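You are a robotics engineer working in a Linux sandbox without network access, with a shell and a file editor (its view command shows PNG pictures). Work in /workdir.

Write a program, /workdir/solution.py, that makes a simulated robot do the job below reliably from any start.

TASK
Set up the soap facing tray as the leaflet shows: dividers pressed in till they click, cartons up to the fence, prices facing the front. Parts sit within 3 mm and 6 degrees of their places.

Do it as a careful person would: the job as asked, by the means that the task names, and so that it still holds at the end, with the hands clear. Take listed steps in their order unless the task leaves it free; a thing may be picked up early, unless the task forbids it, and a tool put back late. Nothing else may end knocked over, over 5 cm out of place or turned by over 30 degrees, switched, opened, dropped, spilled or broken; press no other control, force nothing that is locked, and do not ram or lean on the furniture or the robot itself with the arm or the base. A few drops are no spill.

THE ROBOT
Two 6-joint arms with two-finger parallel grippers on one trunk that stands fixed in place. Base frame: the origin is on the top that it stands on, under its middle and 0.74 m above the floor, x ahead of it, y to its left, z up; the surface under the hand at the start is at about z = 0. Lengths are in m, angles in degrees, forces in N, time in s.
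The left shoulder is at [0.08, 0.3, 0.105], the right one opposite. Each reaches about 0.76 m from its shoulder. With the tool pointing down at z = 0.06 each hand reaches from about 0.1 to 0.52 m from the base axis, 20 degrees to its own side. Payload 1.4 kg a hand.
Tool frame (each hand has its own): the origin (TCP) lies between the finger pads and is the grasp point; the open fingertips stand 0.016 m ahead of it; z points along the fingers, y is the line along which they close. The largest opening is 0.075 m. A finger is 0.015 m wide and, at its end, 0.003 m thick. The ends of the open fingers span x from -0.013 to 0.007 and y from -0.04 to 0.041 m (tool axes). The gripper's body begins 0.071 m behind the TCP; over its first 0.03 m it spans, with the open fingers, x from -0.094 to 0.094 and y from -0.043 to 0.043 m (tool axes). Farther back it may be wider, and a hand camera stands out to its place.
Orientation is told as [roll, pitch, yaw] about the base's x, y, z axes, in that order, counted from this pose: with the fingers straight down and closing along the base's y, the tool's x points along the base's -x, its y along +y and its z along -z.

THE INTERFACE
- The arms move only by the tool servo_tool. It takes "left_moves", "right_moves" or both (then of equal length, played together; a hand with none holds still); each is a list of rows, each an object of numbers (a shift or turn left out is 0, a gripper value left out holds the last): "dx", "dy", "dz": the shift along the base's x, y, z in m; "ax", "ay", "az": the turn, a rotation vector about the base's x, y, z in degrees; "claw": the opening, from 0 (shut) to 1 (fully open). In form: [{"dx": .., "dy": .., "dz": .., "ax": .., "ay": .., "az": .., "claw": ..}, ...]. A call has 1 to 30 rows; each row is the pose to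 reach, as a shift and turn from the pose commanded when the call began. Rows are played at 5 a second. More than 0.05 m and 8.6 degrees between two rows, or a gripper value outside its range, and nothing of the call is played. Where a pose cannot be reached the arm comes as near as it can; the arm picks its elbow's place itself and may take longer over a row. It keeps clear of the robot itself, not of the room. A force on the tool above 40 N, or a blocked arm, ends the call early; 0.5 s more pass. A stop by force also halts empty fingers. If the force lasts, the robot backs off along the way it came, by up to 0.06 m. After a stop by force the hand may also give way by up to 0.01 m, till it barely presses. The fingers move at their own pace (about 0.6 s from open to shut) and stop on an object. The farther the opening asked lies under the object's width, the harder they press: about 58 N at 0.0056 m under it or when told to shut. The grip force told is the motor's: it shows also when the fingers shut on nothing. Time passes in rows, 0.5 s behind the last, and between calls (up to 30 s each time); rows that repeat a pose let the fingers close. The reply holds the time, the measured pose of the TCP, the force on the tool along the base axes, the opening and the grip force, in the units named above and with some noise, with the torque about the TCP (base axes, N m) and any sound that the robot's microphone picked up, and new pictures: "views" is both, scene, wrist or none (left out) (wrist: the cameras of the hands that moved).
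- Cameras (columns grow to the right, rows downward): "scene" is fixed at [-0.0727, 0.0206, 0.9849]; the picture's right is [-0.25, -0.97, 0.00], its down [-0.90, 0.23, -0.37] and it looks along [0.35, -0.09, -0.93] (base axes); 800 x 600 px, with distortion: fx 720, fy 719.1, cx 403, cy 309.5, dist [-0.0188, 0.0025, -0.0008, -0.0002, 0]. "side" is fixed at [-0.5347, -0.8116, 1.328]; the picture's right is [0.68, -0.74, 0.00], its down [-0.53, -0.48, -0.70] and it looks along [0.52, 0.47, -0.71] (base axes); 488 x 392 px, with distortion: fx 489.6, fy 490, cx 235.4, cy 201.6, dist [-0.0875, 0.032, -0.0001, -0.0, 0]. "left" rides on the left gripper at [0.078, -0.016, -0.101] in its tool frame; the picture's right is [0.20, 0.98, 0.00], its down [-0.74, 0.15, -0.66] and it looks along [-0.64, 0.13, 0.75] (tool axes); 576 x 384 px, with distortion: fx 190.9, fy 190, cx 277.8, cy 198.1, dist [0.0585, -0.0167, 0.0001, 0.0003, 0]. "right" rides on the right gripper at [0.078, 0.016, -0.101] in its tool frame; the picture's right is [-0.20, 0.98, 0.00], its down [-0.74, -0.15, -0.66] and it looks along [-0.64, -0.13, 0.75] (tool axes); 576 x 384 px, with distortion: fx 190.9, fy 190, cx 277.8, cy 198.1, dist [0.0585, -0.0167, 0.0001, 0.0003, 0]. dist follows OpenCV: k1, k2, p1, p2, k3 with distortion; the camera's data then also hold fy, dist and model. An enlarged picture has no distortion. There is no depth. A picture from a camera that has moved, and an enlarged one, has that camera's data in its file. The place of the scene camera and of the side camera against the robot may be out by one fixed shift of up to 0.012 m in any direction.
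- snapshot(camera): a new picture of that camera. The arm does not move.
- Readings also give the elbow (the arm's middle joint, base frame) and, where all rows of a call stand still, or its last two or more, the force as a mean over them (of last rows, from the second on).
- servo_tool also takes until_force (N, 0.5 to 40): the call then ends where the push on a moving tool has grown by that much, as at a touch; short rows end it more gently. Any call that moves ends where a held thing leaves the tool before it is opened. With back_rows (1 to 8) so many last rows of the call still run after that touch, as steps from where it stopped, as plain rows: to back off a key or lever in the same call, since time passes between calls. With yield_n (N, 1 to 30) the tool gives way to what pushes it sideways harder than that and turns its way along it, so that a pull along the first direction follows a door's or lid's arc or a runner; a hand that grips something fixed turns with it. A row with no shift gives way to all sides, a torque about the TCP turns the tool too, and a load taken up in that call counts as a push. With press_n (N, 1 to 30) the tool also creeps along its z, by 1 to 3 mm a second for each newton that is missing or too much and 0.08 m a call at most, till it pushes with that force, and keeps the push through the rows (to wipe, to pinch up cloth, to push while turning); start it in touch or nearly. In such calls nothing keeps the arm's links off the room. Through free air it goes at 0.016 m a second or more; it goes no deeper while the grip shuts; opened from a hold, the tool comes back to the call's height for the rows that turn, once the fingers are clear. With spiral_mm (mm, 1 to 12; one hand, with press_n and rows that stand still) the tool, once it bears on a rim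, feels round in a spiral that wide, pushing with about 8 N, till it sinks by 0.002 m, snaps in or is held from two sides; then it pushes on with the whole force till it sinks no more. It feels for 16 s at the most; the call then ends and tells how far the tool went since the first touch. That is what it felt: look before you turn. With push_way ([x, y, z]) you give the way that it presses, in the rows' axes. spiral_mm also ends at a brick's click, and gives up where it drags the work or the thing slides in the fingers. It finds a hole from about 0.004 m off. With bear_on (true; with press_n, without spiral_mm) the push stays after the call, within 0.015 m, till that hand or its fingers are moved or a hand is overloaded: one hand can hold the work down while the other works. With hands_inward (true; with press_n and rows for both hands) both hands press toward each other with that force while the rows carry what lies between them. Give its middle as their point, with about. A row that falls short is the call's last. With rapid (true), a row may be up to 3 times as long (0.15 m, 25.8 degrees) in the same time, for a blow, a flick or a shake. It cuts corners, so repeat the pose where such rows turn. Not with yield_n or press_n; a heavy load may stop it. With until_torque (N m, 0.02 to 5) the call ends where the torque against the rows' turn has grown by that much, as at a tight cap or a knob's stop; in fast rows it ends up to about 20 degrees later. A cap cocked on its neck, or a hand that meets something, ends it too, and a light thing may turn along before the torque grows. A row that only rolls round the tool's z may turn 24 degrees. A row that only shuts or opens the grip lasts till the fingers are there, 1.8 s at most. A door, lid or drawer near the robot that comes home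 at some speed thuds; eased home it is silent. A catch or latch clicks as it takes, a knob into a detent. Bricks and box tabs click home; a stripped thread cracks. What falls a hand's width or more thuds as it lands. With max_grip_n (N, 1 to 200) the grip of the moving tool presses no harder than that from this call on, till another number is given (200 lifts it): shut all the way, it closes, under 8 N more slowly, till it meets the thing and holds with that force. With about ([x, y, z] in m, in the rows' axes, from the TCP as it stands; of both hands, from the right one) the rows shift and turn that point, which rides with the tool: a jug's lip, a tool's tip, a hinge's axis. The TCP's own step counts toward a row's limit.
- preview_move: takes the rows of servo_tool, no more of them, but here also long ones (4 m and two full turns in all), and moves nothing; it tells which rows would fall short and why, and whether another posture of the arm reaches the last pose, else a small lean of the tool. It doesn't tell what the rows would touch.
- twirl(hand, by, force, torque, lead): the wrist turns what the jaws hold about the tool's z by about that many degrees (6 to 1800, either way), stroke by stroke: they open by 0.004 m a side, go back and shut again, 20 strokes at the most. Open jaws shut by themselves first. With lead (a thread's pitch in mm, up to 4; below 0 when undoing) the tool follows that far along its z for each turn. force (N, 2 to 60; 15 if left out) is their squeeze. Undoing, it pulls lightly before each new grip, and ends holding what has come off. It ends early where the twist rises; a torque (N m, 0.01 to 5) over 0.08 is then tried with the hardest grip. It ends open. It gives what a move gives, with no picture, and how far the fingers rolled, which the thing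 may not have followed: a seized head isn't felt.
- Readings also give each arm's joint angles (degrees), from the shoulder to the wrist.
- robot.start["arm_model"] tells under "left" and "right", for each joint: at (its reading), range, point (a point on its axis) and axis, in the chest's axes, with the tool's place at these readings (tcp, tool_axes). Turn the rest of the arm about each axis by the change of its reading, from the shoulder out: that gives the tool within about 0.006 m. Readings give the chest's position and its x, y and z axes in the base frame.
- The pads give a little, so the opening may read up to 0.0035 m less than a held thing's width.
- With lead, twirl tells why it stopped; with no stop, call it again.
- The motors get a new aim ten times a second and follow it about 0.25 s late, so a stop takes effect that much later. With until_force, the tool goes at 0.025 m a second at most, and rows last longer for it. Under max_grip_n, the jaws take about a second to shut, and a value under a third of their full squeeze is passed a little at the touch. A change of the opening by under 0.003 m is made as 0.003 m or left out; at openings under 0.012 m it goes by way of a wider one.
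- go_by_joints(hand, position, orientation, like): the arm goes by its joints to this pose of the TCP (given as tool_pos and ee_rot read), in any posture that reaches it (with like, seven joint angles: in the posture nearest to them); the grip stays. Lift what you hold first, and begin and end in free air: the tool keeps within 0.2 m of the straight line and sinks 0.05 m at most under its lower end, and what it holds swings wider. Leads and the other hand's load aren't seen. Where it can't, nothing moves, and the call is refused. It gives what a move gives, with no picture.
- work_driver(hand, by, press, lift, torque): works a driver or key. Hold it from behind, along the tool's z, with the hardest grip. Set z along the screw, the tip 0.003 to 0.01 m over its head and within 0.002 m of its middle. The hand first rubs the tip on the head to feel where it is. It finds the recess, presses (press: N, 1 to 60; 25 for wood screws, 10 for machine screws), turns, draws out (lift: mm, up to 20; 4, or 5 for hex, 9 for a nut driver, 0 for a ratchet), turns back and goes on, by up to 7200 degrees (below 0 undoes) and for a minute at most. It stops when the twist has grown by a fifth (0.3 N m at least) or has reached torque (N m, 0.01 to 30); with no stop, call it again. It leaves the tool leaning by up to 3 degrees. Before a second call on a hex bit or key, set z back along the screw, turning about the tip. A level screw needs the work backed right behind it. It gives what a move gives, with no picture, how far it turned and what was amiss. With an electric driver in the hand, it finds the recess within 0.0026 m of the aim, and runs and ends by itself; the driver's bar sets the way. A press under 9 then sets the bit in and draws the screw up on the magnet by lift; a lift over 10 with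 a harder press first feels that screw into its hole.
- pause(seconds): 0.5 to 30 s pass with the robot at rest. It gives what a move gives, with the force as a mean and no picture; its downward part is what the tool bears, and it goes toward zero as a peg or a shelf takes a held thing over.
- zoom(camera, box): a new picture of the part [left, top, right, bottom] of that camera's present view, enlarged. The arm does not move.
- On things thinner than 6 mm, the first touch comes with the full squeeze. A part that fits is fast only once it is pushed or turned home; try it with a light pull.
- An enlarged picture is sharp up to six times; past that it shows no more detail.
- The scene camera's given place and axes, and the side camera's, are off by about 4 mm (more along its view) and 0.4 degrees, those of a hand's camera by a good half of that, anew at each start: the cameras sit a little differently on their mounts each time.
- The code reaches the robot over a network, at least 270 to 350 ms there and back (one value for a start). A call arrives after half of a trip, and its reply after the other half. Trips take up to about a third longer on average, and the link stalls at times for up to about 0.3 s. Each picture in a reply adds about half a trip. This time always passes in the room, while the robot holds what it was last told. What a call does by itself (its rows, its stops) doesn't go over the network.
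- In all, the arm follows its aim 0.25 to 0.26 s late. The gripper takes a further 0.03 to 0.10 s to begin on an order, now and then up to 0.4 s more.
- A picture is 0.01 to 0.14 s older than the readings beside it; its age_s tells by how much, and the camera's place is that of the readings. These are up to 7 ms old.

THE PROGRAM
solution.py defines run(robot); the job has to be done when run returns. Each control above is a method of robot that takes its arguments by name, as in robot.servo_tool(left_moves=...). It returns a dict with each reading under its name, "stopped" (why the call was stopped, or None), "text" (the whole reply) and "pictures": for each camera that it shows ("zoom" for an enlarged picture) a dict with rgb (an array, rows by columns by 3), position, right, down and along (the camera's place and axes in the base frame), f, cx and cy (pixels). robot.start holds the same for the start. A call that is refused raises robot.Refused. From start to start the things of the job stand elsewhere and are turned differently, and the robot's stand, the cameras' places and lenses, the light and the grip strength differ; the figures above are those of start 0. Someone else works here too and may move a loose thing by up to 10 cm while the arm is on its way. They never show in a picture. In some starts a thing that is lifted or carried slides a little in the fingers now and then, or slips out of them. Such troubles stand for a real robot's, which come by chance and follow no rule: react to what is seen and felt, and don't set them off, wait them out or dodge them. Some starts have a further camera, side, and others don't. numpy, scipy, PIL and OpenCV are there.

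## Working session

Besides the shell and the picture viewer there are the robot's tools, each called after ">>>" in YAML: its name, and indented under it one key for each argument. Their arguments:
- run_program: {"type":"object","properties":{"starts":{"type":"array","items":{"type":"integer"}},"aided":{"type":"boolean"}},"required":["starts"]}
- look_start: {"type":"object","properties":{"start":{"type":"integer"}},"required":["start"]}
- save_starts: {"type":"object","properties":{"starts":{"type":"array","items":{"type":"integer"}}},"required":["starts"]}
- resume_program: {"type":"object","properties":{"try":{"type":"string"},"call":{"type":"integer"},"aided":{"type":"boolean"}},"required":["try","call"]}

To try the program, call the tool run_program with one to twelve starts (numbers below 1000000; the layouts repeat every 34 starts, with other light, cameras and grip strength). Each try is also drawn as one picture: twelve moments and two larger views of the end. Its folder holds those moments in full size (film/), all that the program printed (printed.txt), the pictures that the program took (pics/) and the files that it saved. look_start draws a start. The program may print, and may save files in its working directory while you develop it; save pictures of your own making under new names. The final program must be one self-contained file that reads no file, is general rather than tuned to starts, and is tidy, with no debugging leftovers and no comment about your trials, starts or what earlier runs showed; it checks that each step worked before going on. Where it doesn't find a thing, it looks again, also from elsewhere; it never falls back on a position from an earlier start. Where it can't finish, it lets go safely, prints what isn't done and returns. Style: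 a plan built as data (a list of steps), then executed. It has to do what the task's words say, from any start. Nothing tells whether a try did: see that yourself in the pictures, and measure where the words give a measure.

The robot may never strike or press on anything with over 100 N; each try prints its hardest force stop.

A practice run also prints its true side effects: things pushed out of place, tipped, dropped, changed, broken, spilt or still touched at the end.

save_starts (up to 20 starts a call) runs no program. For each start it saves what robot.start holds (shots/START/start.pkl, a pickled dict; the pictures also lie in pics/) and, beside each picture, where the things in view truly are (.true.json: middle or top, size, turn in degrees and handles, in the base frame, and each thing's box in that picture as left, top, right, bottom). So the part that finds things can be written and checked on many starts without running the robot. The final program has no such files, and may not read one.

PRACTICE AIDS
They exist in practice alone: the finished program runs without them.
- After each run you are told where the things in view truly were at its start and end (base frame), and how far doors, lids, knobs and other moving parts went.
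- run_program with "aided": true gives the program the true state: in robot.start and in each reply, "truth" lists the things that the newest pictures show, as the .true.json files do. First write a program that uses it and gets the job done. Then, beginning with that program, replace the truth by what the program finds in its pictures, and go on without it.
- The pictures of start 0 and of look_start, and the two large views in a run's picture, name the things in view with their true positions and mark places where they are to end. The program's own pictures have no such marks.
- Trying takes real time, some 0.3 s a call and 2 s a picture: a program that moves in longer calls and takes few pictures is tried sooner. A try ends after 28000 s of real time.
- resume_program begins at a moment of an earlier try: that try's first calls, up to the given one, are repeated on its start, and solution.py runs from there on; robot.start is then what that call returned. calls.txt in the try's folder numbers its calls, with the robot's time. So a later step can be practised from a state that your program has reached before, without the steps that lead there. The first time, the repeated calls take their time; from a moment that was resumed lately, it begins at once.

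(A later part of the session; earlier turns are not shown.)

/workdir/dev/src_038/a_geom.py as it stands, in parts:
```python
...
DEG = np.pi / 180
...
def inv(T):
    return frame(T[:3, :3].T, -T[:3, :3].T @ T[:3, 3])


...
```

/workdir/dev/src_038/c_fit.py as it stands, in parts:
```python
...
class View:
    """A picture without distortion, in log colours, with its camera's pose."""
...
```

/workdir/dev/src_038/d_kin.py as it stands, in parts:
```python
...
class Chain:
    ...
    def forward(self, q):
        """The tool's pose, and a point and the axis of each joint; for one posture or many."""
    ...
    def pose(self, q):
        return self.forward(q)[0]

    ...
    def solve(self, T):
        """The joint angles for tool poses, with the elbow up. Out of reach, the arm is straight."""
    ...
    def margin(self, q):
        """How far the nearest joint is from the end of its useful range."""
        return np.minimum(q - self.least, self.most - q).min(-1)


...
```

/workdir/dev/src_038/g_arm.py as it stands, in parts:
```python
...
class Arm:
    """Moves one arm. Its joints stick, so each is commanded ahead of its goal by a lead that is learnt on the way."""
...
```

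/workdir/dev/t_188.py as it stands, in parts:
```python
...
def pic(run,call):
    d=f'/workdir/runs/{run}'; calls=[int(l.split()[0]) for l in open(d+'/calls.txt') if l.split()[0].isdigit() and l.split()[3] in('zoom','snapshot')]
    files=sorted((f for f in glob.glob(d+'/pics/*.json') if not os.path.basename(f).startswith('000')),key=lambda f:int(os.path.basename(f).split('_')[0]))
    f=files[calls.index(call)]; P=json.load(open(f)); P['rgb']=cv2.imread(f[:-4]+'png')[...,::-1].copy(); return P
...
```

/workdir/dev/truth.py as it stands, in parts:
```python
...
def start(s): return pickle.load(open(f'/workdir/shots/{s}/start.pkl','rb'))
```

View /tmp/v.png

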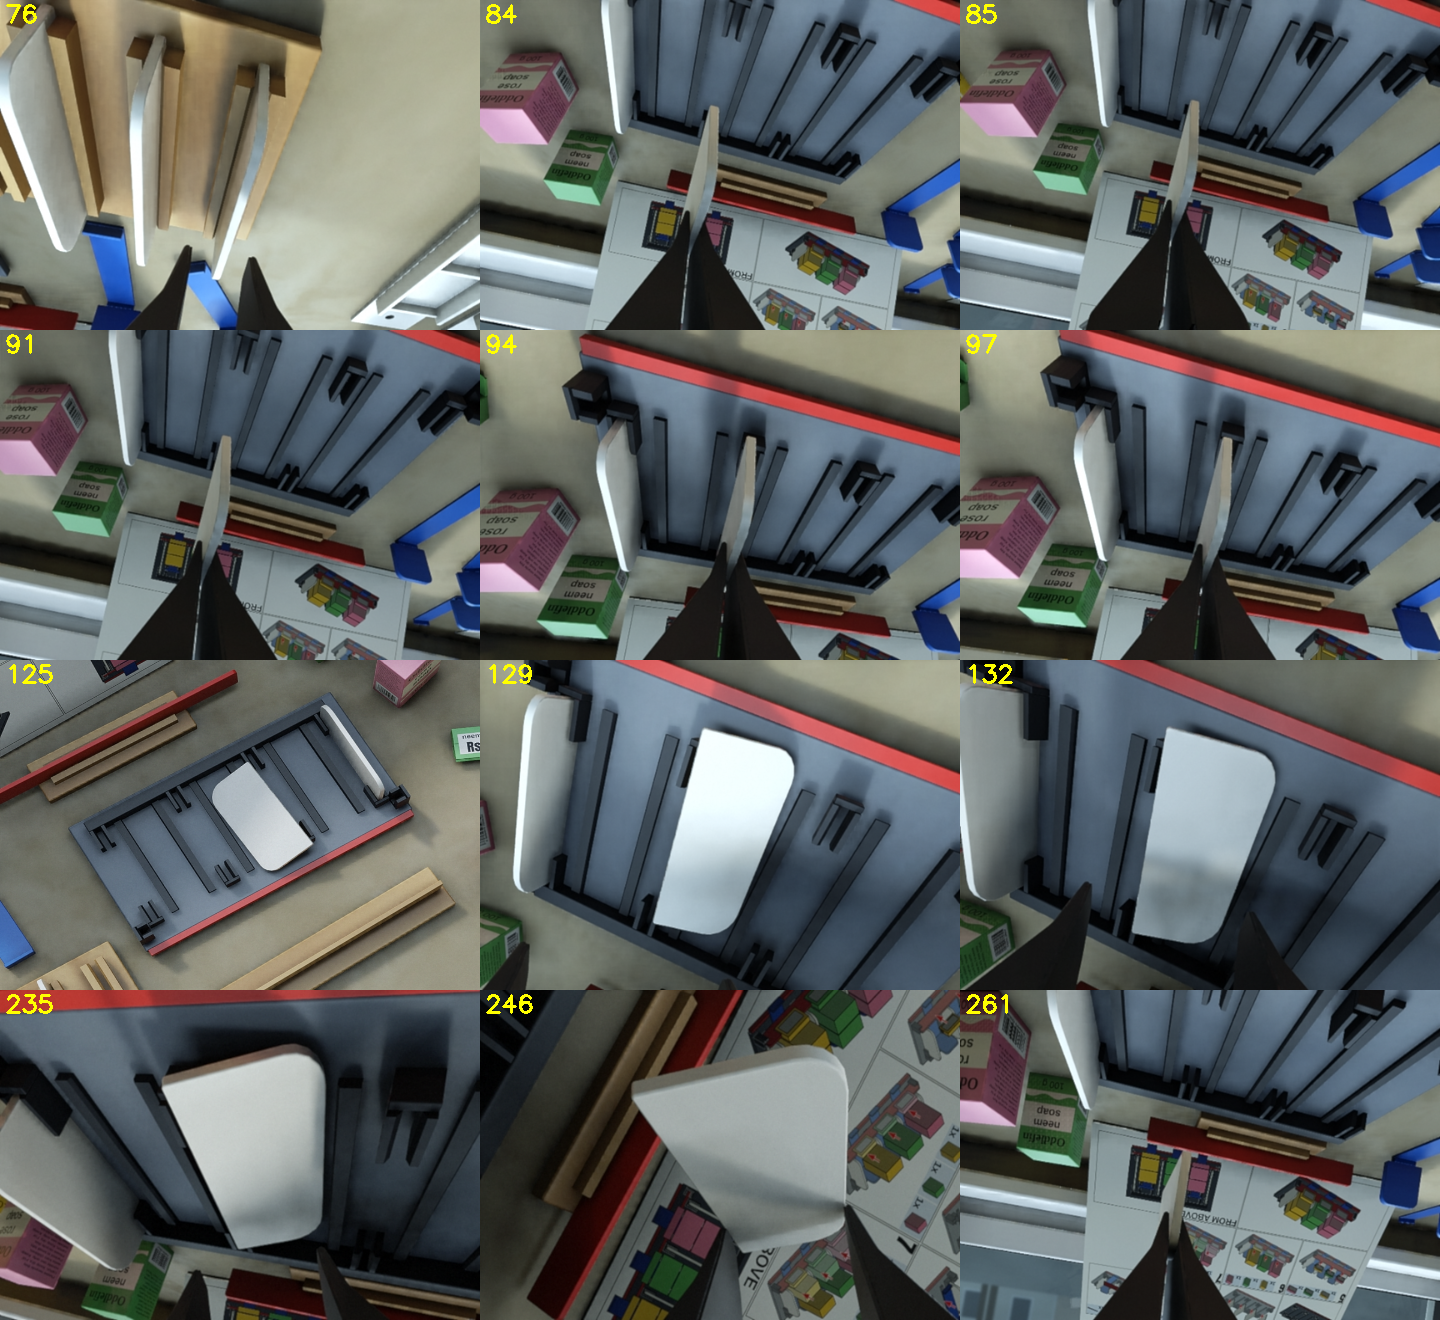

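```bash
cd /workdir/dev; export OMP_NUM_THREADS=1; grep -h "out of reach" ../runs/*/texts.txt | cut -c1-520 | head -8; grep -l "out of reach" ../runs/*/texts.txt | tr '\n' ' '; cat ../src/d_kin.py | sed -n 1,95p; cat > t_229.py <<'EOF'
from t_188 import *
arms=[Arm(None,start(25),h) for h in('left','right')]
for c in (448,450):
    P=pic('038_start229',c); v=View(P); a=arms[1]; q=a.chain.solve(v.given@inv(a.given_mount)); T=a.chain.pose(q)
    print(c,np.round(q/DEG,1),a.chain.margin(q)/DEG,np.round(T[:3].T,3).tolist()); print(a.chain.forward(q)[1])
print(a.chain.lo/DEG,a.chain.hi/DEG,a.chain.least/DEG,a.chain.most/DEG)
EOF
python t_229.py
```

```text
151 servo_tool {'left_moves': 7} time_s: 275.8 | left_tool_pos: [0.201, 0.3225, 0.0508] | left_ee_rot: [0.6, -20.9, -31.7] | left_contact_force: [0.1, 0.8, 1.7] | left_torque: [-0.04, 0.07, -0.04] | left_gripper_width: 0.022 | left_grip_force: 0.0 | left_joint angles: [-13.8, -38.1, 0.0, 146.3, 56.4, 75.6, -43.5] | left_elbow: [-0.079, 0.266, 0.313] | left hand out of reach, approached as far as the arm can: row 6 (row 6: the arm would meet the robot's body; short by 0.004 m and 0.0 degrees) | right_tool_pos: [-0.0
532 servo_tool {'right_moves': 7} time_s: 1084.4 | left_tool_pos: [-0.0064, 0.5453, 0.2452] | left_ee_rot: [0.2, -28.4, 104.7] | left_contact_force: [0.6, 0.0, -1.9] | left_torque: [0.07, 0.05, 0.02] | left_gripper_width: 0.0751 | left_grip_force: 0.1 | left_joint angles: [-105.1, -14.3, 0.0, 90.6, 75.3, 90.0, -0.3] | left_elbow: [0.0721, 0.2559, 0.361] | right_tool_pos: [0.1582, -0.3505, 0.0848] | right_ee_rot: [-1.8, 10.3, -12.1] | right_contact_force: [-0.2, -0.3, 1.2] | right_torque: [0.0, 0.07, -0.05] | right_
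534 servo_tool {'right_moves': 10} time_s: 1089.5 | left_tool_pos: [-0.0064, 0.5453, 0.2454] | left_ee_rot: [0.1, -28.5, 104.8] | left_contact_force: [1.3, 0.3, -0.6] | left_torque: [0.03, 0.06, 0.02] | left_gripper_width: 0.0751 | left_grip_force: 0.1 | left_joint angles: [-105.1, -14.3, 0.0, 90.6, 75.3, 90.0, -0.3] | left_elbow: [0.0721, 0.2559, 0.361] | right_tool_pos: [0.157, -0.3504, 0.0872] | right_ee_rot: [-1.8, 10.1, -11.5] | right_contact_force: [-0.4, -1.1, 1.1] | right_torque: [0.02, 0.02, 0.04] | right_
536 servo_tool {'right_moves': 18} time_s: 1092.5 | left_tool_pos: [-0.0064, 0.5453, 0.2455] | left_ee_rot: [0.1, -28.5, 104.8] | left_contact_force: [1.1, 0.6, -1.1] | left_torque: [0.01, 0.06, -0.02] | left_gripper_width: 0.0751 | left_grip_force: 0.1 | left_joint angles: [-105.1, -14.3, 0.0, 90.5, 75.3, 90.0, -0.3] | left_elbow: [0.0721, 0.2559, 0.361] | right_tool_pos: [0.1592, -0.3569, 0.1359] | right_ee_rot: [-1.8, 9.1, -13.2] | right_contact_force: [-1.6, 1.7, -2.2] | right_torque: [-0.06, -0.05, 0.0] | righ
575 servo_tool {'right_moves': 6} time_s: 1177.6 | left_tool_pos: [-0.0065, 0.5455, 0.2454] | left_ee_rot: [0.2, -28.5, 104.8] | left_contact_force: [0.9, 0.0, 0.2] | left_torque: [0.0, 0.0, -0.01] | left_gripper_width: 0.0751 | left_grip_force: 0.1 | left_joint angles: [-105.1, -14.3, 0.0, 90.5, 75.3, 90.1, -0.3] | left_elbow: [0.0721, 0.2559, 0.361] | right_tool_pos: [0.1426, -0.2252, 0.0629] | right_ee_rot: [-0.9, 28.8, 119.0] | right_contact_force: [2.0, 0.3, 2.7] | right_torque: [-0.11, 0.02, 0.1] | right_grip
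577 servo_tool {'right_moves': 7} time_s: 1179.8 | left_tool_pos: [-0.0065, 0.5455, 0.2454] | left_ee_rot: [0.2, -28.5, 104.8] | left_contact_force: [0.7, 0.1, 0.1] | left_torque: [-0.02, 0.0, -0.01] | left_gripper_width: 0.0751 | left_grip_force: 0.0 | left_joint angles: [-105.1, -14.3, 0.0, 90.5, 75.3, 90.1, -0.3] | left_elbow: [0.0721, 0.2559, 0.361] | right_tool_pos: [0.1433, -0.2239, 0.0573] | right_ee_rot: [-0.7, 28.8, 119.0] | right_contact_force: [-0.4, 0.5, 1.7] | right_torque: [-0.08, -0.02, 0.0] | right_
584 servo_tool {'right_moves': 9} time_s: 1200.3 | left_tool_pos: [-0.0066, 0.5455, 0.2454] | left_ee_rot: [0.2, -28.5, 104.8] | left_contact_force: [0.3, 0.1, -0.4] | left_torque: [0.03, 0.05, 0.0] | left_gripper_width: 0.0751 | left_grip_force: 0.1 | left_joint angles: [-105.1, -14.3, 0.0, 90.5, 75.3, 90.1, -0.3] | left_elbow: [0.0721, 0.2559, 0.361] | right_tool_pos: [0.1459, -0.2227, 0.052] | right_ee_rot: [-0.3, 28.9, 119.3] | right_contact_force: [1.5, 0.0, 1.1] | right_torque: [-0.07, -0.02, 0.05] | right_gr
586 servo_tool {'right_moves': 14} time_s: 1206.7 | left_tool_pos: [-0.0066, 0.5455, 0.2454] | left_ee_rot: [0.2, -28.5, 104.8] | left_contact_force: [0.2, 0.1, -0.3] | left_torque: [-0.05, -0.01, 0.01] | left_gripper_width: 0.0751 | left_grip_force: 0.0 | left_joint angles: [-105.1, -14.3, 0.0, 90.5, 75.3, 90.1, -0.3] | left_elbow: [0.0721, 0.2559, 0.361] | right_tool_pos: [0.1456, -0.226, 0.0576] | right_ee_rot: [0.0, 29.2, 119.3] | right_contact_force: [2.3, 0.2, 0.7] | right_torque: [-0.08, -0.03, 0.01] | right
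../runs/013_start8/texts.txt ../runs/019_start7/texts.txt ../runs/024_start13/texts.txt ../runs/030_start59/texts.txt ../runs/034_start161/texts.txt ../runs/037_start177/texts.txt ../runs/037_start211/texts.txt ../runs/037_start217/texts.txt 
# ---------------------------------------------------------------- arm geometry

TOOL_DOWN = np.diag([-1.0, 1.0, -1.0])


def signed_angle(a, b, axis):
    return np.arctan2(cross(a, b) @ axis, b @ a - (a @ axis) * (b @ axis))


def turns(axis, angles):
    """Rotation matrices about one axis."""
    K, angles = cross(np.eye(3), axis), np.asarray(angles)[..., None, None]
    return np.eye(3) + np.sin(angles) * K + (1 - np.cos(angles)) * (K @ K)


class Chain:
    """An arm's joints: a turntable, three parallel pitch joints, and a wrist of two crossing joints."""

    def __init__(self, start, side):
        model = start["arm_model"][side]
        chest = frame(np.array(start["chest axes"], float).T, start["chest position"])
        self.used = [k for k, (lo, hi) in enumerate(model["range"]) if hi > lo]
        self.at = np.array(model["at"])[self.used] * DEG
        self.lo, self.hi = np.array(model["range"])[self.used].T * DEG
        self.points = apply(chest, np.array(model["point"])[self.used])
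        self.axes = unit(np.array(model["axis"])[self.used] @ chest[:3, :3].T)
        u, _, vt = np.linalg.svd(np.array(model["tool_axes"], float).T)
        self.tool = chest @ frame(u @ vt, model["tcp"])
        self.ahead = unit(cross(self.axes[1], Z))
        wrist = self.points[5] + self.axes[5] * ((self.points[4] - self.points[5]) @ self.axes[5])
        self.wrist = apply(inv(self.tool), wrist)
        self.flat = [complex((p - self.points[0]) @ self.ahead, p[2]) for p in (*self.points[1:4], wrist)]
        straight = self.at[2] + np.angle((self.flat[2] - self.flat[1]) / (self.flat[1] - self.flat[0]))
        self.least, self.most = self.lo.copy(), self.hi.copy()
        self.least[2], self.least[4], self.most[4] = straight + 10 * DEG, 15 * DEG, 165 * DEG

    def forward(self, q):
        """The tool's pose, and a point and the axis of each joint; for one posture or many."""
        q = np.asarray(q)
        R, p, points, axes = np.broadcast_to(np.eye(3), q.shape[:-1] + (3, 3)), np.zeros(q.shape[:-1] + (3,)), [], []
        for k, (point, axis) in enumerate(zip(self.points, self.axes)):
            points.append(R @ point + p)
            axes.append(R @ axis)
            R = R @ turns(axis, q[..., k] - self.at[k])
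            p = points[-1] - R @ point
        T = np.zeros(q.shape[:-1] + (4, 4))
        T[..., :3, :3], T[..., :3, 3], T[..., 3, 3] = R, p, 1
        return T @ self.tool, np.stack(points, -2), np.stack(axes, -2)

    def pose(self, q):
        return self.forward(q)[0]

    def jacobian(self, q):
        T, points, axes = self.forward(q)
        return np.c_[cross(axes, T[:3, 3] - points), axes].T

    def solve(self, T):
        """The joint angles for tool poses, with the elbow up. Out of reach, the arm is straight."""
        wrist = T[..., :3, :3] @ self.wrist + T[..., :3, 3] - self.points[0] * (1, 1, 0)
        swing = wrap(np.arctan2(wrist[..., 1], wrist[..., 0]) - heading(self.ahead))
        R = turns(Z, -swing) @ T[..., :3, :3]
        side, z0 = self.axes[1], self.tool[:3, 2]
        pitch = signed_angle(z0, R[..., 2], side)
        shoulder, elbow, knuckle, centre = self.flat
        target = np.hypot(wrist[..., 0], wrist[..., 1]) + 1j * wrist[..., 2]
        reach = target + (knuckle - centre) * np.exp(-1j * pitch) - shoulder
        a, b, d = abs(elbow - shoulder), abs(knuckle - elbow), np.abs(reach)
        upper = a * reach / d * np.exp(1j * np.arccos(np.clip((a * a + d * d - b * b) / (2 * a * d), -1, 1)))
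        first, second = -np.angle(upper / (elbow - shoulder)), -np.angle((reach - upper) / (knuckle - elbow))
        R = turns(side, -pitch) @ R
        lean = signed_angle(z0, R[..., 2], self.axes[4])
        roll = signed_angle(self.tool[:3, 0], (turns(self.axes[4], -lean) @ R)[..., 0], self.axes[5])
        q = self.at + np.stack([swing * self.axes[0, 2], first, second - first, pitch - second, lean, roll], -1)
        middle = (self.lo + self.hi) / 2
        return middle + wrap(q - middle)

    def margin(self, q):
        """How far the nearest joint is from the end of its useful range."""
        return np.minimum(q - self.least, self.most - q).min(-1)


def link_solid(a, b, radius):
    """An eight-sided bar from a to b."""
    along = unit(b - a)
    side = unit(cross(along, Z + 0.01 * X))
    ring = [radius * (np.cos(t) * side + np.sin(t) * cross(along, side)) for t in np.arange(8) * np.pi / 4]
    return Solid([(p + r) / MM for p in (a - 0.7 * radius * along, b + 0.7 * radius * along) for r in ring], "unknown", False)


def arm_shape(chain, q):
    """The arm's links, from its foot to its wrist, in the base frame."""
    _, points, _ = chain.forward(q)
    bends = [points[0] * (1, 1, 0), *points[1:4]]
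    return Shape([link_solid(a, b, r) for a, b, r in zip(bends, bends[1:], (0.06, 0.055, 0.055))])
448 [ 79.1  31.9  76.1  18.3 111.4  33.4] 52.36125593613813 [[-0.566, -0.227, -0.792], [-0.654, 0.709, 0.264], [0.501, 0.668, -0.55], [0.208, 0.263, 0.141]]
[[ 0.06 -0.3   0.06]
 [ 0.06 -0.28  0.1 ]
 [ 0.09 -0.14  0.33]
 [ 0.14  0.1   0.31]
 [ 0.15  0.18  0.3 ]
 [ 0.17  0.19  0.25]]
450 [ 78.7  48.3  58.4  37.5 110.5  34. ] 34.66661710786616 [[-0.622, -0.445, -0.644], [-0.64, 0.763, 0.091], [0.45, 0.469, -0.76], [0.207, 0.261, 0.053]]
[[ 0.06 -0.3   0.06]
 [ 0.06 -0.28  0.1 ]
 [ 0.1  -0.09  0.28]
 [ 0.15  0.16  0.27]
 [ 0.17  0.23  0.23]
 [ 0.18  0.22  0.18]]
[-148.  -88.    2.  -88.    2. -118.] [173. 118. 175.  88. 178. 118.] [-148.    -88.     23.74  -88.     15.   -118.  ] [173. 118. 175.  88. 165. 118.]
```

```bash
cd /workdir; ls; wc -l src/*.py solution.py; cmp solution.py dev/solution_038.py && echo same; ls runs | tail -15
```

```text
__pycache__
build.sh
dev
parked
pics
runs
shots
solution.py
src
start0
tidy.sh
v
   169 src/a_geom.py
   115 src/b_models.py
   376 src/c_fit.py
    95 src/d_kin.py
   272 src/e_find.py
   397 src/f_world.py
   261 src/g_arm.py
   160 src/h_room.py
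   368 src/i_plan.py
    11 src/j_job0.py
   303 src/k_rig.py
   350 src/l_skill.py
   185 src/m_job.py
  3113 solution.py
  6175 total
same
037_start211
037_start217
037_start222
038_start223
038_start224
038_start225
038_start226
038_start227
038_start228
038_start229
038_start230
038_start231
038_start232
038_start233
038_start234
```

```bash
cd /workdir; cat src/g_arm.py src/h_room.py
```

```text
# ---------------------------------------------------------------- the arms

class Trouble(Exception):
    """A step did not go as planned; the things have to be looked at again."""


class Offset:
    """A Kalman filter for how the tool truly lies against its reading.

    Its states: the joints' offsets, their sag, a shift and turn of the foot, a shift in the tool,
    and a further offset of each joint that holds only near the last posture."""

    SPREAD = np.r_[[1.3 * DEG] * 6, [0.6 * DEG] * 4, [6 * MM] * 3, [0.3 * DEG] * 3, [1.2 * MM] * 3, [0.22 * DEG] * 6]

    def __init__(self, chain, q):
        self.chain, self.last = chain, q
        self.state, self.cover = np.zeros(len(self.SPREAD)), np.diag(self.SPREAD ** 2)

    def weight(self, q):
        """How much of its greatest load each of the four middle joints bears."""
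        T, points, axes = self.chain.forward(q)
        lever = cross(T[..., None, :3, 3] - 0.1 * T[..., None, :3, 2] - points[..., 1:5, :], -Z)
        return (lever * axes[..., 1:5, :]).sum(-1) / (0.4, 0.3, 0.1, 0.1)

    def nearness(self, q):
        return np.exp(-((q - self.last) ** 2).sum(-1, keepdims=True))

    def bend(self, q):
        bend = self.state[:6] + self.nearness(q) * self.state[-6:]
        bend[..., 1:5] += self.weight(q) * self.state[6:10]
        return bend

    def ends(self):
        foot = shift(*self.chain.points[0])
        return moved(foot, self.state[10:16]) @ inv(foot), shift(*self.state[16:19])

    def pose(self, q):
        """The true poses of the tool at these readings."""
        foot, tip = self.ends()
        return foot @ self.chain.pose(q + self.bend(q)) @ tip

    def joints(self, T):
        """The readings that put the tool at these true poses."""
        foot, tip = self.ends()
        q = self.chain.solve(inv(foot) @ T @ inv(tip))
        return q - self.bend(q - self.bend(q))

    def basis(self, q):
        T, J = self.pose(q), self.chain.jacobian(q + self.bend(q))
        foot = np.r_[cross(np.eye(3), T[:3, 3] - self.chain.points[0]).T, np.eye(3)]
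        return np.c_[J, J[:, 1:5] * self.weight(q), np.eye(6, 3), foot, np.r_[T[:3, :3], np.zeros((3, 3))], J]

    def expect(self, q):
        """Moves the filter to this posture; gives the covariance of the tool's pose there."""
        fade = np.r_[np.ones(len(self.SPREAD) - 6), np.repeat(self.nearness(q), 6)]
        fresh = (1 - fade ** 2) * self.SPREAD ** 2
        fresh[-6:] += (0.08 * DEG) ** 2
        self.state, self.cover, self.last = self.state * fade, self.cover * np.outer(fade, fade) + np.diag(fresh), q
        return self.basis(q) @ self.cover @ self.basis(q).T

    def learn(self, T, cover):
        """Takes in the tool's pose as a picture showed it, with the covariance that was left."""
        H = self.basis(self.last)
        before = H @ self.cover @ H.T
        gain = self.cover @ H.T @ np.linalg.inv(before)
        for _ in range(2):
            self.state = self.state + gain @ gap(self.pose(self.last), T)
        self.cover = self.cover - gain @ (before - cover) @ gain.T


class Arm:
    """Moves one arm. Its joints stick, so each is commanded ahead of its goal by a lead that is learnt on the way."""

    STIFFNESS = np.array([80, 80, 80, 10, 10, 10.0])
    SCATTER = np.array([0.1, 0.15, 0.22, 0.12, 0.1, 0.1]) * DEG
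    CHOICES = np.array([[k >> j & 1 for j in range(6)] for k in range(64)], bool)
    FULL = 0.075

    def __init__(self, call, start, side):
        self.call, self.side, self.sign = call, side, 1 if side == "left" else -1
        self.chain = Chain(start, side)
        self.read(start)
        self.camera = Camera(call, side, start["pictures"][side], self.locate)
        self.mount = self.given_mount = inv(self.chain.pose(self.q)) @ self.camera.whole.given
        self.offset = Offset(self.chain, self.q)
        self.aim, self.in_step, self.parked = self.q, False, False
        self.ahead = np.array([0.3, 0.65, 1.0, 0.35, 0.35, 0.45]) * DEG
        self.behind = np.array([-0.3, -1.3, -0.6, -0.75, -0.35, -0.45]) * DEG
        self.load, self.leg, self.shut, self.unsure, self.failures, self.blanks = None, None, False, False, 0, 0
        self.grip = self.first_grip = np.eye(4)

    def read(self, reply):
        if f"{self.side}_tool_pos" in reply:
            turned = Rotation.from_euler("xyz", reply[f"{self.side}_ee_rot"], degrees=True).as_matrix()
            self.q = self.chain.solve(frame(turned @ TOOL_DOWN, reply[f"{self.side}_tool_pos"]))
            self.opening, self.squeeze = reply[f"{self.side}_gripper_width"], reply[f"{self.side}_grip_force"]
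            self.force, self.torque = (np.array(reply[f"{self.side}_{name}"]) for name in ("contact_force", "torque"))

    def locate(self, view):
        """The hand camera's true pose. A picture brings a fresh reading of the arm with it."""
        if view:
            self.q = self.chain.solve(view.given @ inv(self.given_mount))
        return self.pose @ self.mount

    @property
    def pose(self):
        return self.offset.pose(self.q)

    @property
    def has_lost(self):
        """Whether the load has left the fingers: they are slack then, or shut on nothing."""
        return bool(self.load) and (self.squeeze < 4 or self.opening < 0.35 * self.leg.width)

    def joints(self, T):
        q = self.offset.joints(T)
        return q, self.chain.margin(q)

    def body(self, q=None, opening=None):
        """The hand and the arm's links as things."""
        q = self.q if q is None else q
        hand = hand_shape(self.sign, round((self.opening if opening is None else opening) / MM))
        return [Thing("hand", self.offset.pose(q), hand), Thing("arm", np.eye(4), arm_shape(self.chain, q))]

    def jump(self, q):
        """Goes to a posture by the robot's own way, after which the commanded pose is known exactly."""
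        T = self.chain.pose(q)
        angles = Rotation.from_matrix(T[:3, :3] @ TOOL_DOWN).as_euler("xyz", degrees=True)
        like = np.zeros(7)
        like[self.chain.used] = q / DEG
        self.call("go_by_joints", hand=self.side, position=T[:3, 3].tolist(), orientation=angles.tolist(), like=like.tolist())
        self.aim, self.in_step, self.parked = q, True, False

    def play(self, aims, opening=None, **options):
        """Commands these postures, with further rows wherever one would be too long."""
        path = [self.aim]
        for q in np.clip(aims, self.chain.lo + 0.003, self.chain.hi - 0.003):
            d = gap(self.chain.pose(path[-1]), self.chain.pose(q))
            path += list(np.linspace(path[-1], q, 2 + int(max(norm(d[:3]) / 0.045, norm(d[3:]) / (7.6 * DEG))))[1:])
        for first in range(1, len(path), 30):
            origin, rows = self.chain.pose(self.aim), []
            for T in self.chain.pose(np.array(path[first:first + 30])):
                d = gap(origin, T)
                rows.append(dict(zip(("dx", "dy", "dz", "ax", "ay", "az"), np.r_[d[:3], d[3:] / DEG].tolist())))
                if opening is not None:
                    rows[-1]["claw"] = float(np.clip(opening / self.FULL, 0, 1))
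            self.shut = self.shut if opening is None else opening == 0
            reply = self.call("servo_tool", **{f"{self.side}_moves": rows}, **options)
            self.aim, self.parked = path[first:first + 30][-1], False
            if reply["stopped"] or "out of reach" in reply["text"]:
                self.aim, self.in_step = self.q, False
                raise Trouble(f"the {self.side} arm was stopped: {reply['stopped'] or 'the pose is out of its reach'}")

    def spaced(self, path, step):
        """Postures along a path, at most `step` apart at the tool and closer at both ends."""
        path = np.vstack([self.q, path])
        poses = self.chain.pose(path)
        steps = [gap(a, b) for a, b in zip(poses, poses[1:])]
        along = np.r_[0, np.cumsum([max(norm(d[:3]), 0.25 * norm(d[3:]), 1e-7) for d in steps])]
        count = int(along[-1] / step) + 1
        rising = np.arange(count + 2) + 1
        pace = np.minimum(np.minimum(rising, rising[::-1]), 2) if count > 1 else np.ones(1)
        marks = along[-1] * np.cumsum(pace) / pace.sum()
        return np.array([np.interp(marks, along, joint) for joint in path.T]).T

    def lead(self, way):
        """The lead of each joint for going up or down; one that is to stay is held in the middle of its play."""
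        return np.where(way > 0, self.ahead, np.where(way < 0, self.behind, (self.ahead + self.behind) / 2))

    def follow(self, path, step=0.03, free=True, opening=None):
        """Runs along a path of postures. In free air it also learns the leads."""
        began, stands, way, aims = self.q, self.q, np.zeros(6), []
        for q in self.spaced(path, step):
            due = np.abs(q - stands) > 0.04 * DEG
            way, stands = np.where(due, np.sign(q - stands), way), np.where(due, q, stands)
            aims.append(stands + self.lead(way))
        self.play(aims + aims[-1:], opening)
        if free and np.abs(stands - self.q).max() > 2.5 * DEG:
            self.in_step = False
        elif free:
            self.learn_leads(way, stands - self.q, norm(self.q - began))

    def learn_leads(self, way, short, distance):
        """A joint that ended short of its goal needs more lead that way; after a long move, the other lead shifts
        too."""
        surprise, shared = 0.6 * np.clip(short, -DEG, DEG) * np.abs(way), 0.6 * min(1.0, distance / 0.3)
        self.ahead = self.ahead + surprise * np.where(way > 0, 1, shared)
        self.behind = np.minimum(self.behind + surprise * np.where(way > 0, shared, 1), self.ahead - 0.1 * DEG)

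    def line(self, T, step=0.008, free=True, opening=None):
        """Takes the tool straight to a true pose."""
        here = self.pose
        d = gap(here, T)
        count = int(max(norm(d[:3]) / 0.01, norm(d[3:]) / (3 * DEG))) + 1
        path, margin = self.joints(np.array([moved(here, d * (k + 1) / count) for k in range(count)]))
        if margin.min() < -1.5 * DEG:
            raise Trouble(f"the {self.side} arm cannot keep a straight line there")
        self.follow(path, step, free, opening)

    def misses(self, T, keys, weights, drop=False):
        """How far points on the tool are from their places at pose T, and how each joint moves them.

        With `drop`, it is what will be left of that once the shoulder alone has done its best."""
        here, J = self.pose, self.chain.jacobian(self.q)
        miss = ((apply(T, keys) - apply(here, keys)) * weights).ravel()
        speeds = J[:3].T + cross(J[3:].T, (keys @ here[:3, :3].T)[:, None])
        A = (speeds.swapaxes(1, 2) * weights[..., None]).reshape(-1, 6)
        rest = np.eye(len(miss)) - drop * np.outer(unit(A[:, 1]), unit(A[:, 1]))
        return rest @ miss, rest @ A

    def trim(self, T, keys, weights, enough, most=6, drop=False, free=True):
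        """Short steps, each by as few joints as will do, until the points are near enough.

        Before a drop, only the joints that move finely are used. In touch, a joint that stays behind is sent
        farther."""
        lag = np.zeros(6)
        for count in range(most + 1):
            miss, A = self.misses(T, keys, weights, drop)
            plans = []
            for used in self.CHOICES[~self.CHOICES[:, 1:3].any(1)] if drop else self.CHOICES:
                B = A * used
                step = np.linalg.solve(B.T @ B + 3e-5 * np.eye(6), B.T @ miss)
                plans.append((norm(miss - B @ step) ** 2 + norm(B * self.SCATTER * (0.5 if drop else 1)) ** 2, len(plans), step))
            _, choice, step = min(plans)
            trace('   trim', drop, round(np.abs(miss).max() * 1000, 2), np.round(step / DEG, 2), np.round(self.q / DEG, 2))  #DBG
            if not choice or np.abs(miss).max() < enough or count == most:
                return
            goal, lag = self.q + step, lag * (lag * step > 0)
            self.follow([goal + lag], 0.004, free)
            lag = np.clip(lag + 0.6 * (goal - self.q), -DEG, DEG) * (step != 0) * (not free)

    def dropped(self, q, height):
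        """The posture with the tool lower by the shoulder alone, which is the way that strays least from what is
        foreseen."""
        return q - np.eye(6)[1] * height / self.chain.jacobian(q)[2, 1]

    def drop(self, height):
        self.follow([self.dropped(self.q, height)], 0.003, free=height < 0)

    def over(self, T, height):
        """The pose from which a drop by that height ends at pose T."""
        return self.offset.pose(self.dropped(self.joints(T)[0], -height))

    def push(self, force, torque=(0, 0, 0), rest=None):
        """Pushes straight down, with a torque about the tool's point, by commanding the joints on from where they
        rest."""
        strain = self.chain.jacobian(self.q).T @ np.r_[-Z * force, torque] / self.STIFFNESS
        goal = (self.aim if rest is None else rest) + strain
        self.play([*np.linspace(self.aim, goal, 4)[1:], goal])

    def relax(self):
        """Takes the push off every joint."""
        for _ in range(3):
            goal = self.q + self.lead(np.zeros(6))
            far = np.abs(goal - self.aim).max() > 1.5 * DEG
            self.play(np.linspace(self.aim, goal, 2 + 2 * far)[1:])
            if not far:
                break

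    def set_fingers(self, opening, **options):
        self.play([self.aim] * 2, opening, **options)

# ---------------------------------------------------------------- room to move

def skin(solids, spacing):
    """Points all over the solids' faces, their corners among them."""
    points = []
    for s in solids:
        for triangle in s.corners[ConvexHull(s.corners).simplices]:
            n = int(2 * np.linalg.norm(triangle - np.roll(triangle, 1, 0), axis=1).max() / spacing) + 1
            points.append(np.array([(i, j, n - i - j) for i in range(n + 1) for j in range(n + 1 - i)]) @ triangle / n)
    points = np.vstack(points)
    return np.vstack([s.corners for s in solids] + [points[np.unique(np.floor(points / spacing), axis=0, return_index=True)[1]]])


@lru_cache(maxsize=None)
def hand_skin(sign, opening_mm):
    """Points on the hand, and the room that each needs: the farther from the fingertips, the more."""
    solids = hand_shape(sign, opening_mm).solids
    points = np.vstack([skin(solids[k:6:3], s * MM) for k, s in enumerate((4.5, 8, 12))] + [skin(solids[6:], 22 * MM)])
    return points, 0.05 * np.hypot(points[:, 0], points[:, 2] - 0.016) - 0.3 * MM


@lru_cache(maxsize=None)
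def part_skin(name):
    return skin(SHAPES[name].solids, 9 * MM)


def clearances(points, things, limit):
    """How far each point is from the nearest thing (somewhat less off its corners), up to the limit."""
    flat = points.reshape(-1, 3)
    x, y, z = np.ascontiguousarray(flat.T)
    lo, hi = np.array([x.min(), y.min(), z.min()]), np.array([x.max(), y.max(), z.max()])
    nearest = np.full(len(flat), limit)
    for thing in things:
        corners = thing.corners
        a, b = corners.min(0) - limit, corners.max(0) + limit
        if (a > hi).any() or (b < lo).any():
            continue
        near = np.flatnonzero((z < b[2]) & (x > a[0]) & (x < b[0]) & (y > a[1]) & (y < b[1]))
        local = np.ascontiguousarray(apply(inv(thing.pose), flat[near]).T)
        for s in thing.shape.solids if len(near) else ():
            a, b = s.corners.min(0) - limit, s.corners.max(0) + limit
            some = np.flatnonzero((local[0] > a[0]) & (local[0] < b[0]) & (local[1] > a[1]) & (local[1] < b[1]) & (local[2] < b[2]))
            away = (s.planes[:, :3] @ local[:, some] + s.planes[:, 3:]).max(0)
            nearest[near[some]] = np.minimum(nearest[near[some]], away)
    return nearest.reshape(points.shape[:-1])


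def placed(poses, points):
    """The points at each of the poses."""
    return points @ poses[..., :3, :3].swapaxes(-1, -2) + poses[..., None, :3, 3]


def slack(poses, points, need, things, limit=0.02, table=True):
    """For each pose: the least room that the points have beyond their need."""
    if not poses.size:
        return np.zeros(poses.shape[:-2])
    points = placed(poses, points)
    room = clearances(points, things, limit + need.max())
    if table:
        room = np.minimum(room, points[..., 2] + 6 * MM - np.minimum(5 * need, 6 * MM).clip(0))
    return np.minimum((room - need).min(-1), limit)


def own_room(arm, q, points):
    """For each posture: how much farther the hand's points are from its own shoulder and upper arm than the robot
    insists on."""
    tool, joints, _ = arm.chain.forward(q)
    points, shoulder = placed(tool, points), joints[..., 1, None, :]
    rooms = []
    for end, least in ((shoulder * (1, 1, 0), 0.048), (joints[..., 2, None, :], 0.037)):
        link = end - shoulder
        along = (((points - shoulder) * link).sum(-1, keepdims=True) / (link ** 2).sum(-1, keepdims=True)).clip(0, 1)
        rooms.append(np.linalg.norm(points - shoulder - along * link, axis=-1).min(-1) - least)
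    return np.minimum(*rooms)


FIXTURES = [Thing("fixtures", np.eye(4), Shape([s])) for s in (
    link_solid(0.01 * Z, Z, 0.055), box(770, 900, -900, 900, 0, 600, "unknown"),
    *(link_solid(np.array([0.06, y, 0]), np.array([0.06, y, 0.11]), 0.052) for y in (-0.3, 0.3)))]


class Mover:
    """Finds ways through free air for one hand, with its load, among things."""

    HIGH, WIDE, BERTH = 0.105, 0.015, 0.016
    RANDOM = np.random.default_rng(0)

    def __init__(self, arm, things, opening, load=None, grip=None):
        self.arm, self.things = arm, things + FIXTURES
        self.points, self.need = hand_skin(arm.sign, round(opening / MM))
        self.bulk = self.points[self.points[:, 2] < -0.04]
        if load:
            held = apply(grip, part_skin(load.name))
            self.points, self.need = np.vstack([self.points, held]), np.r_[self.need, np.full(len(held), 2 * MM)]
        self.vague = [t for t in things if t.name == "leaflet"]
        self.tall = self.vague + [t for t in things if t.name in ("hand", "arm")] + FIXTURES[:2]

    def room(self, q):
        """The least room that the hand, its load and the forearm have at each posture.

        The leaflet's place is known less well than others, so it is given a wider berth."""
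        _, joints, _ = self.arm.chain.forward(q)
        forearm = joints[:, 2, None] + np.linspace(0.3, 1, 5)[:, None] * (joints[:, 3] - joints[:, 2])[:, None]
        tool = self.arm.offset.pose(q)
        hand = np.minimum(slack(tool, self.points, self.need, self.things, self.WIDE),
                          slack(tool, self.points, self.need + self.BERTH, self.vague, self.WIDE, False))
        return np.min([hand, clearances(forearm, self.tall, 0.08).min(1) - 0.055, own_room(self.arm, q, self.bulk) + 0.006], axis=0)

    def is_clear(self, *postures, spare=1.5 * MM):
        """Whether the way by these postures is free. Near its ends it may be as narrow as they are."""
        path = [postures[0]]
        for q in postures[1:]:
            path += list(np.linspace(path[-1], q, 3 + int(np.abs(q - path[-1]).max() / (3 * DEG)))[1:])
        path = np.array(path)
        along = np.r_[0, np.cumsum(np.linalg.norm(np.diff(self.arm.chain.pose(path)[:, :3, 3], axis=0), axis=1))]
        ends = self.room(path[[0, -1]]) - spare
        wanted = np.minimum((ends + 0.1 * (np.c_[along, along[-1] - along] - 0.02).clip(0)).min(1), 0.8 * self.WIDE - spare)
        return all((self.room(path[k::4]) >= wanted[k::4]).all() for k in (2, 0, 1, 3) if k < len(path))

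    def raised(self, q, spare=1.5 * MM):
        """A posture over this one that is high enough to travel from, and has a free way to it; or None."""
        T = self.arm.offset.pose(q)
        out = unit((T[:3, 3] - self.arm.chain.points[0]) * (1, 1, 0))
        options = sorted((lean / 12 + abs(back) / 0.025, lean, back) for lean in range(0, 61, 6) for back in (0, 0.025, 0.05, 0.1, -0.04))
        poses = np.array([moved(T, np.r_[-back * out, cross(out, Z) * lean * DEG]) for _, lean, back in options])
        poses[:, 2, 3] += np.maximum(self.HIGH - placed(poses, self.points)[..., 2].min(1), 0)
        postures, margin = self.arm.joints(poses)
        fair = postures[margin > 2 * DEG][:12]
        roomy = fair[self.room(fair) > 0.008] if len(fair) else ()
        return next((p for p in roomy if self.is_clear(q, p, spare=spare)), None)

    def way_out(self, q):
        """Of the postures near a tight place, the highest and roomiest one that has a way no narrower than the place
        itself."""
        T = self.arm.offset.pose(q)
        poses = np.array([moved(T, d + (0, 0, 0.03, 0, 0, 0)) for d in self.RANDOM.normal(size=(150, 6)) * np.repeat((0.025, 0.12), 3)])
        postures, margin = self.arm.joints(poses)
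        lowest = placed(poses, self.points)[..., 2].min(1).clip(max=self.HIGH)
        worth = lowest + 5 * self.room(postures) - (margin < 2 * DEG)
        least = min(self.room(q[None])[0], 4 * MM) - MM
        for p in postures[np.argsort(-worth)[:(worth > -0.5).sum() // 2]]:
            if self.room(np.linspace(q, p, 12)).min() > least:
                return p
        raise Trouble(f"the {self.arm.side} hand finds no way up")

    def way(self, start, end):
        """Postures that lead from one high posture to another."""
        spread = np.array([0.15, 0.3, 0.25, 0.3, 0.25, 0.4]) * np.linspace(0.3, 1.6, 90)[:, None]
        for spare in (1.5 * MM, 5 * MM):
            if self.is_clear(start, end, spare=spare):
                return [end]
            for shares in ((0.5,), (0.15, 0.85)):
                detours = spread * (self.RANDOM.normal(size=(90, 6)) - (0, 0.7, 0, 0, 0, 0))
                vias = start + np.multiply.outer(shares, end - start)[None] + detours[:, None]
                vias = np.clip(vias, self.arm.chain.least + 0.05, self.arm.chain.most - 0.05)
                for via in vias[self.room(vias.reshape(-1, 6)).reshape(90, -1).min(1) >= self.WIDE - spare]:
                    if self.is_clear(start, *via, end, spare=spare):
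                        return [*via, end]
        raise Trouble(f"the {self.arm.side} arm finds no free way")
```

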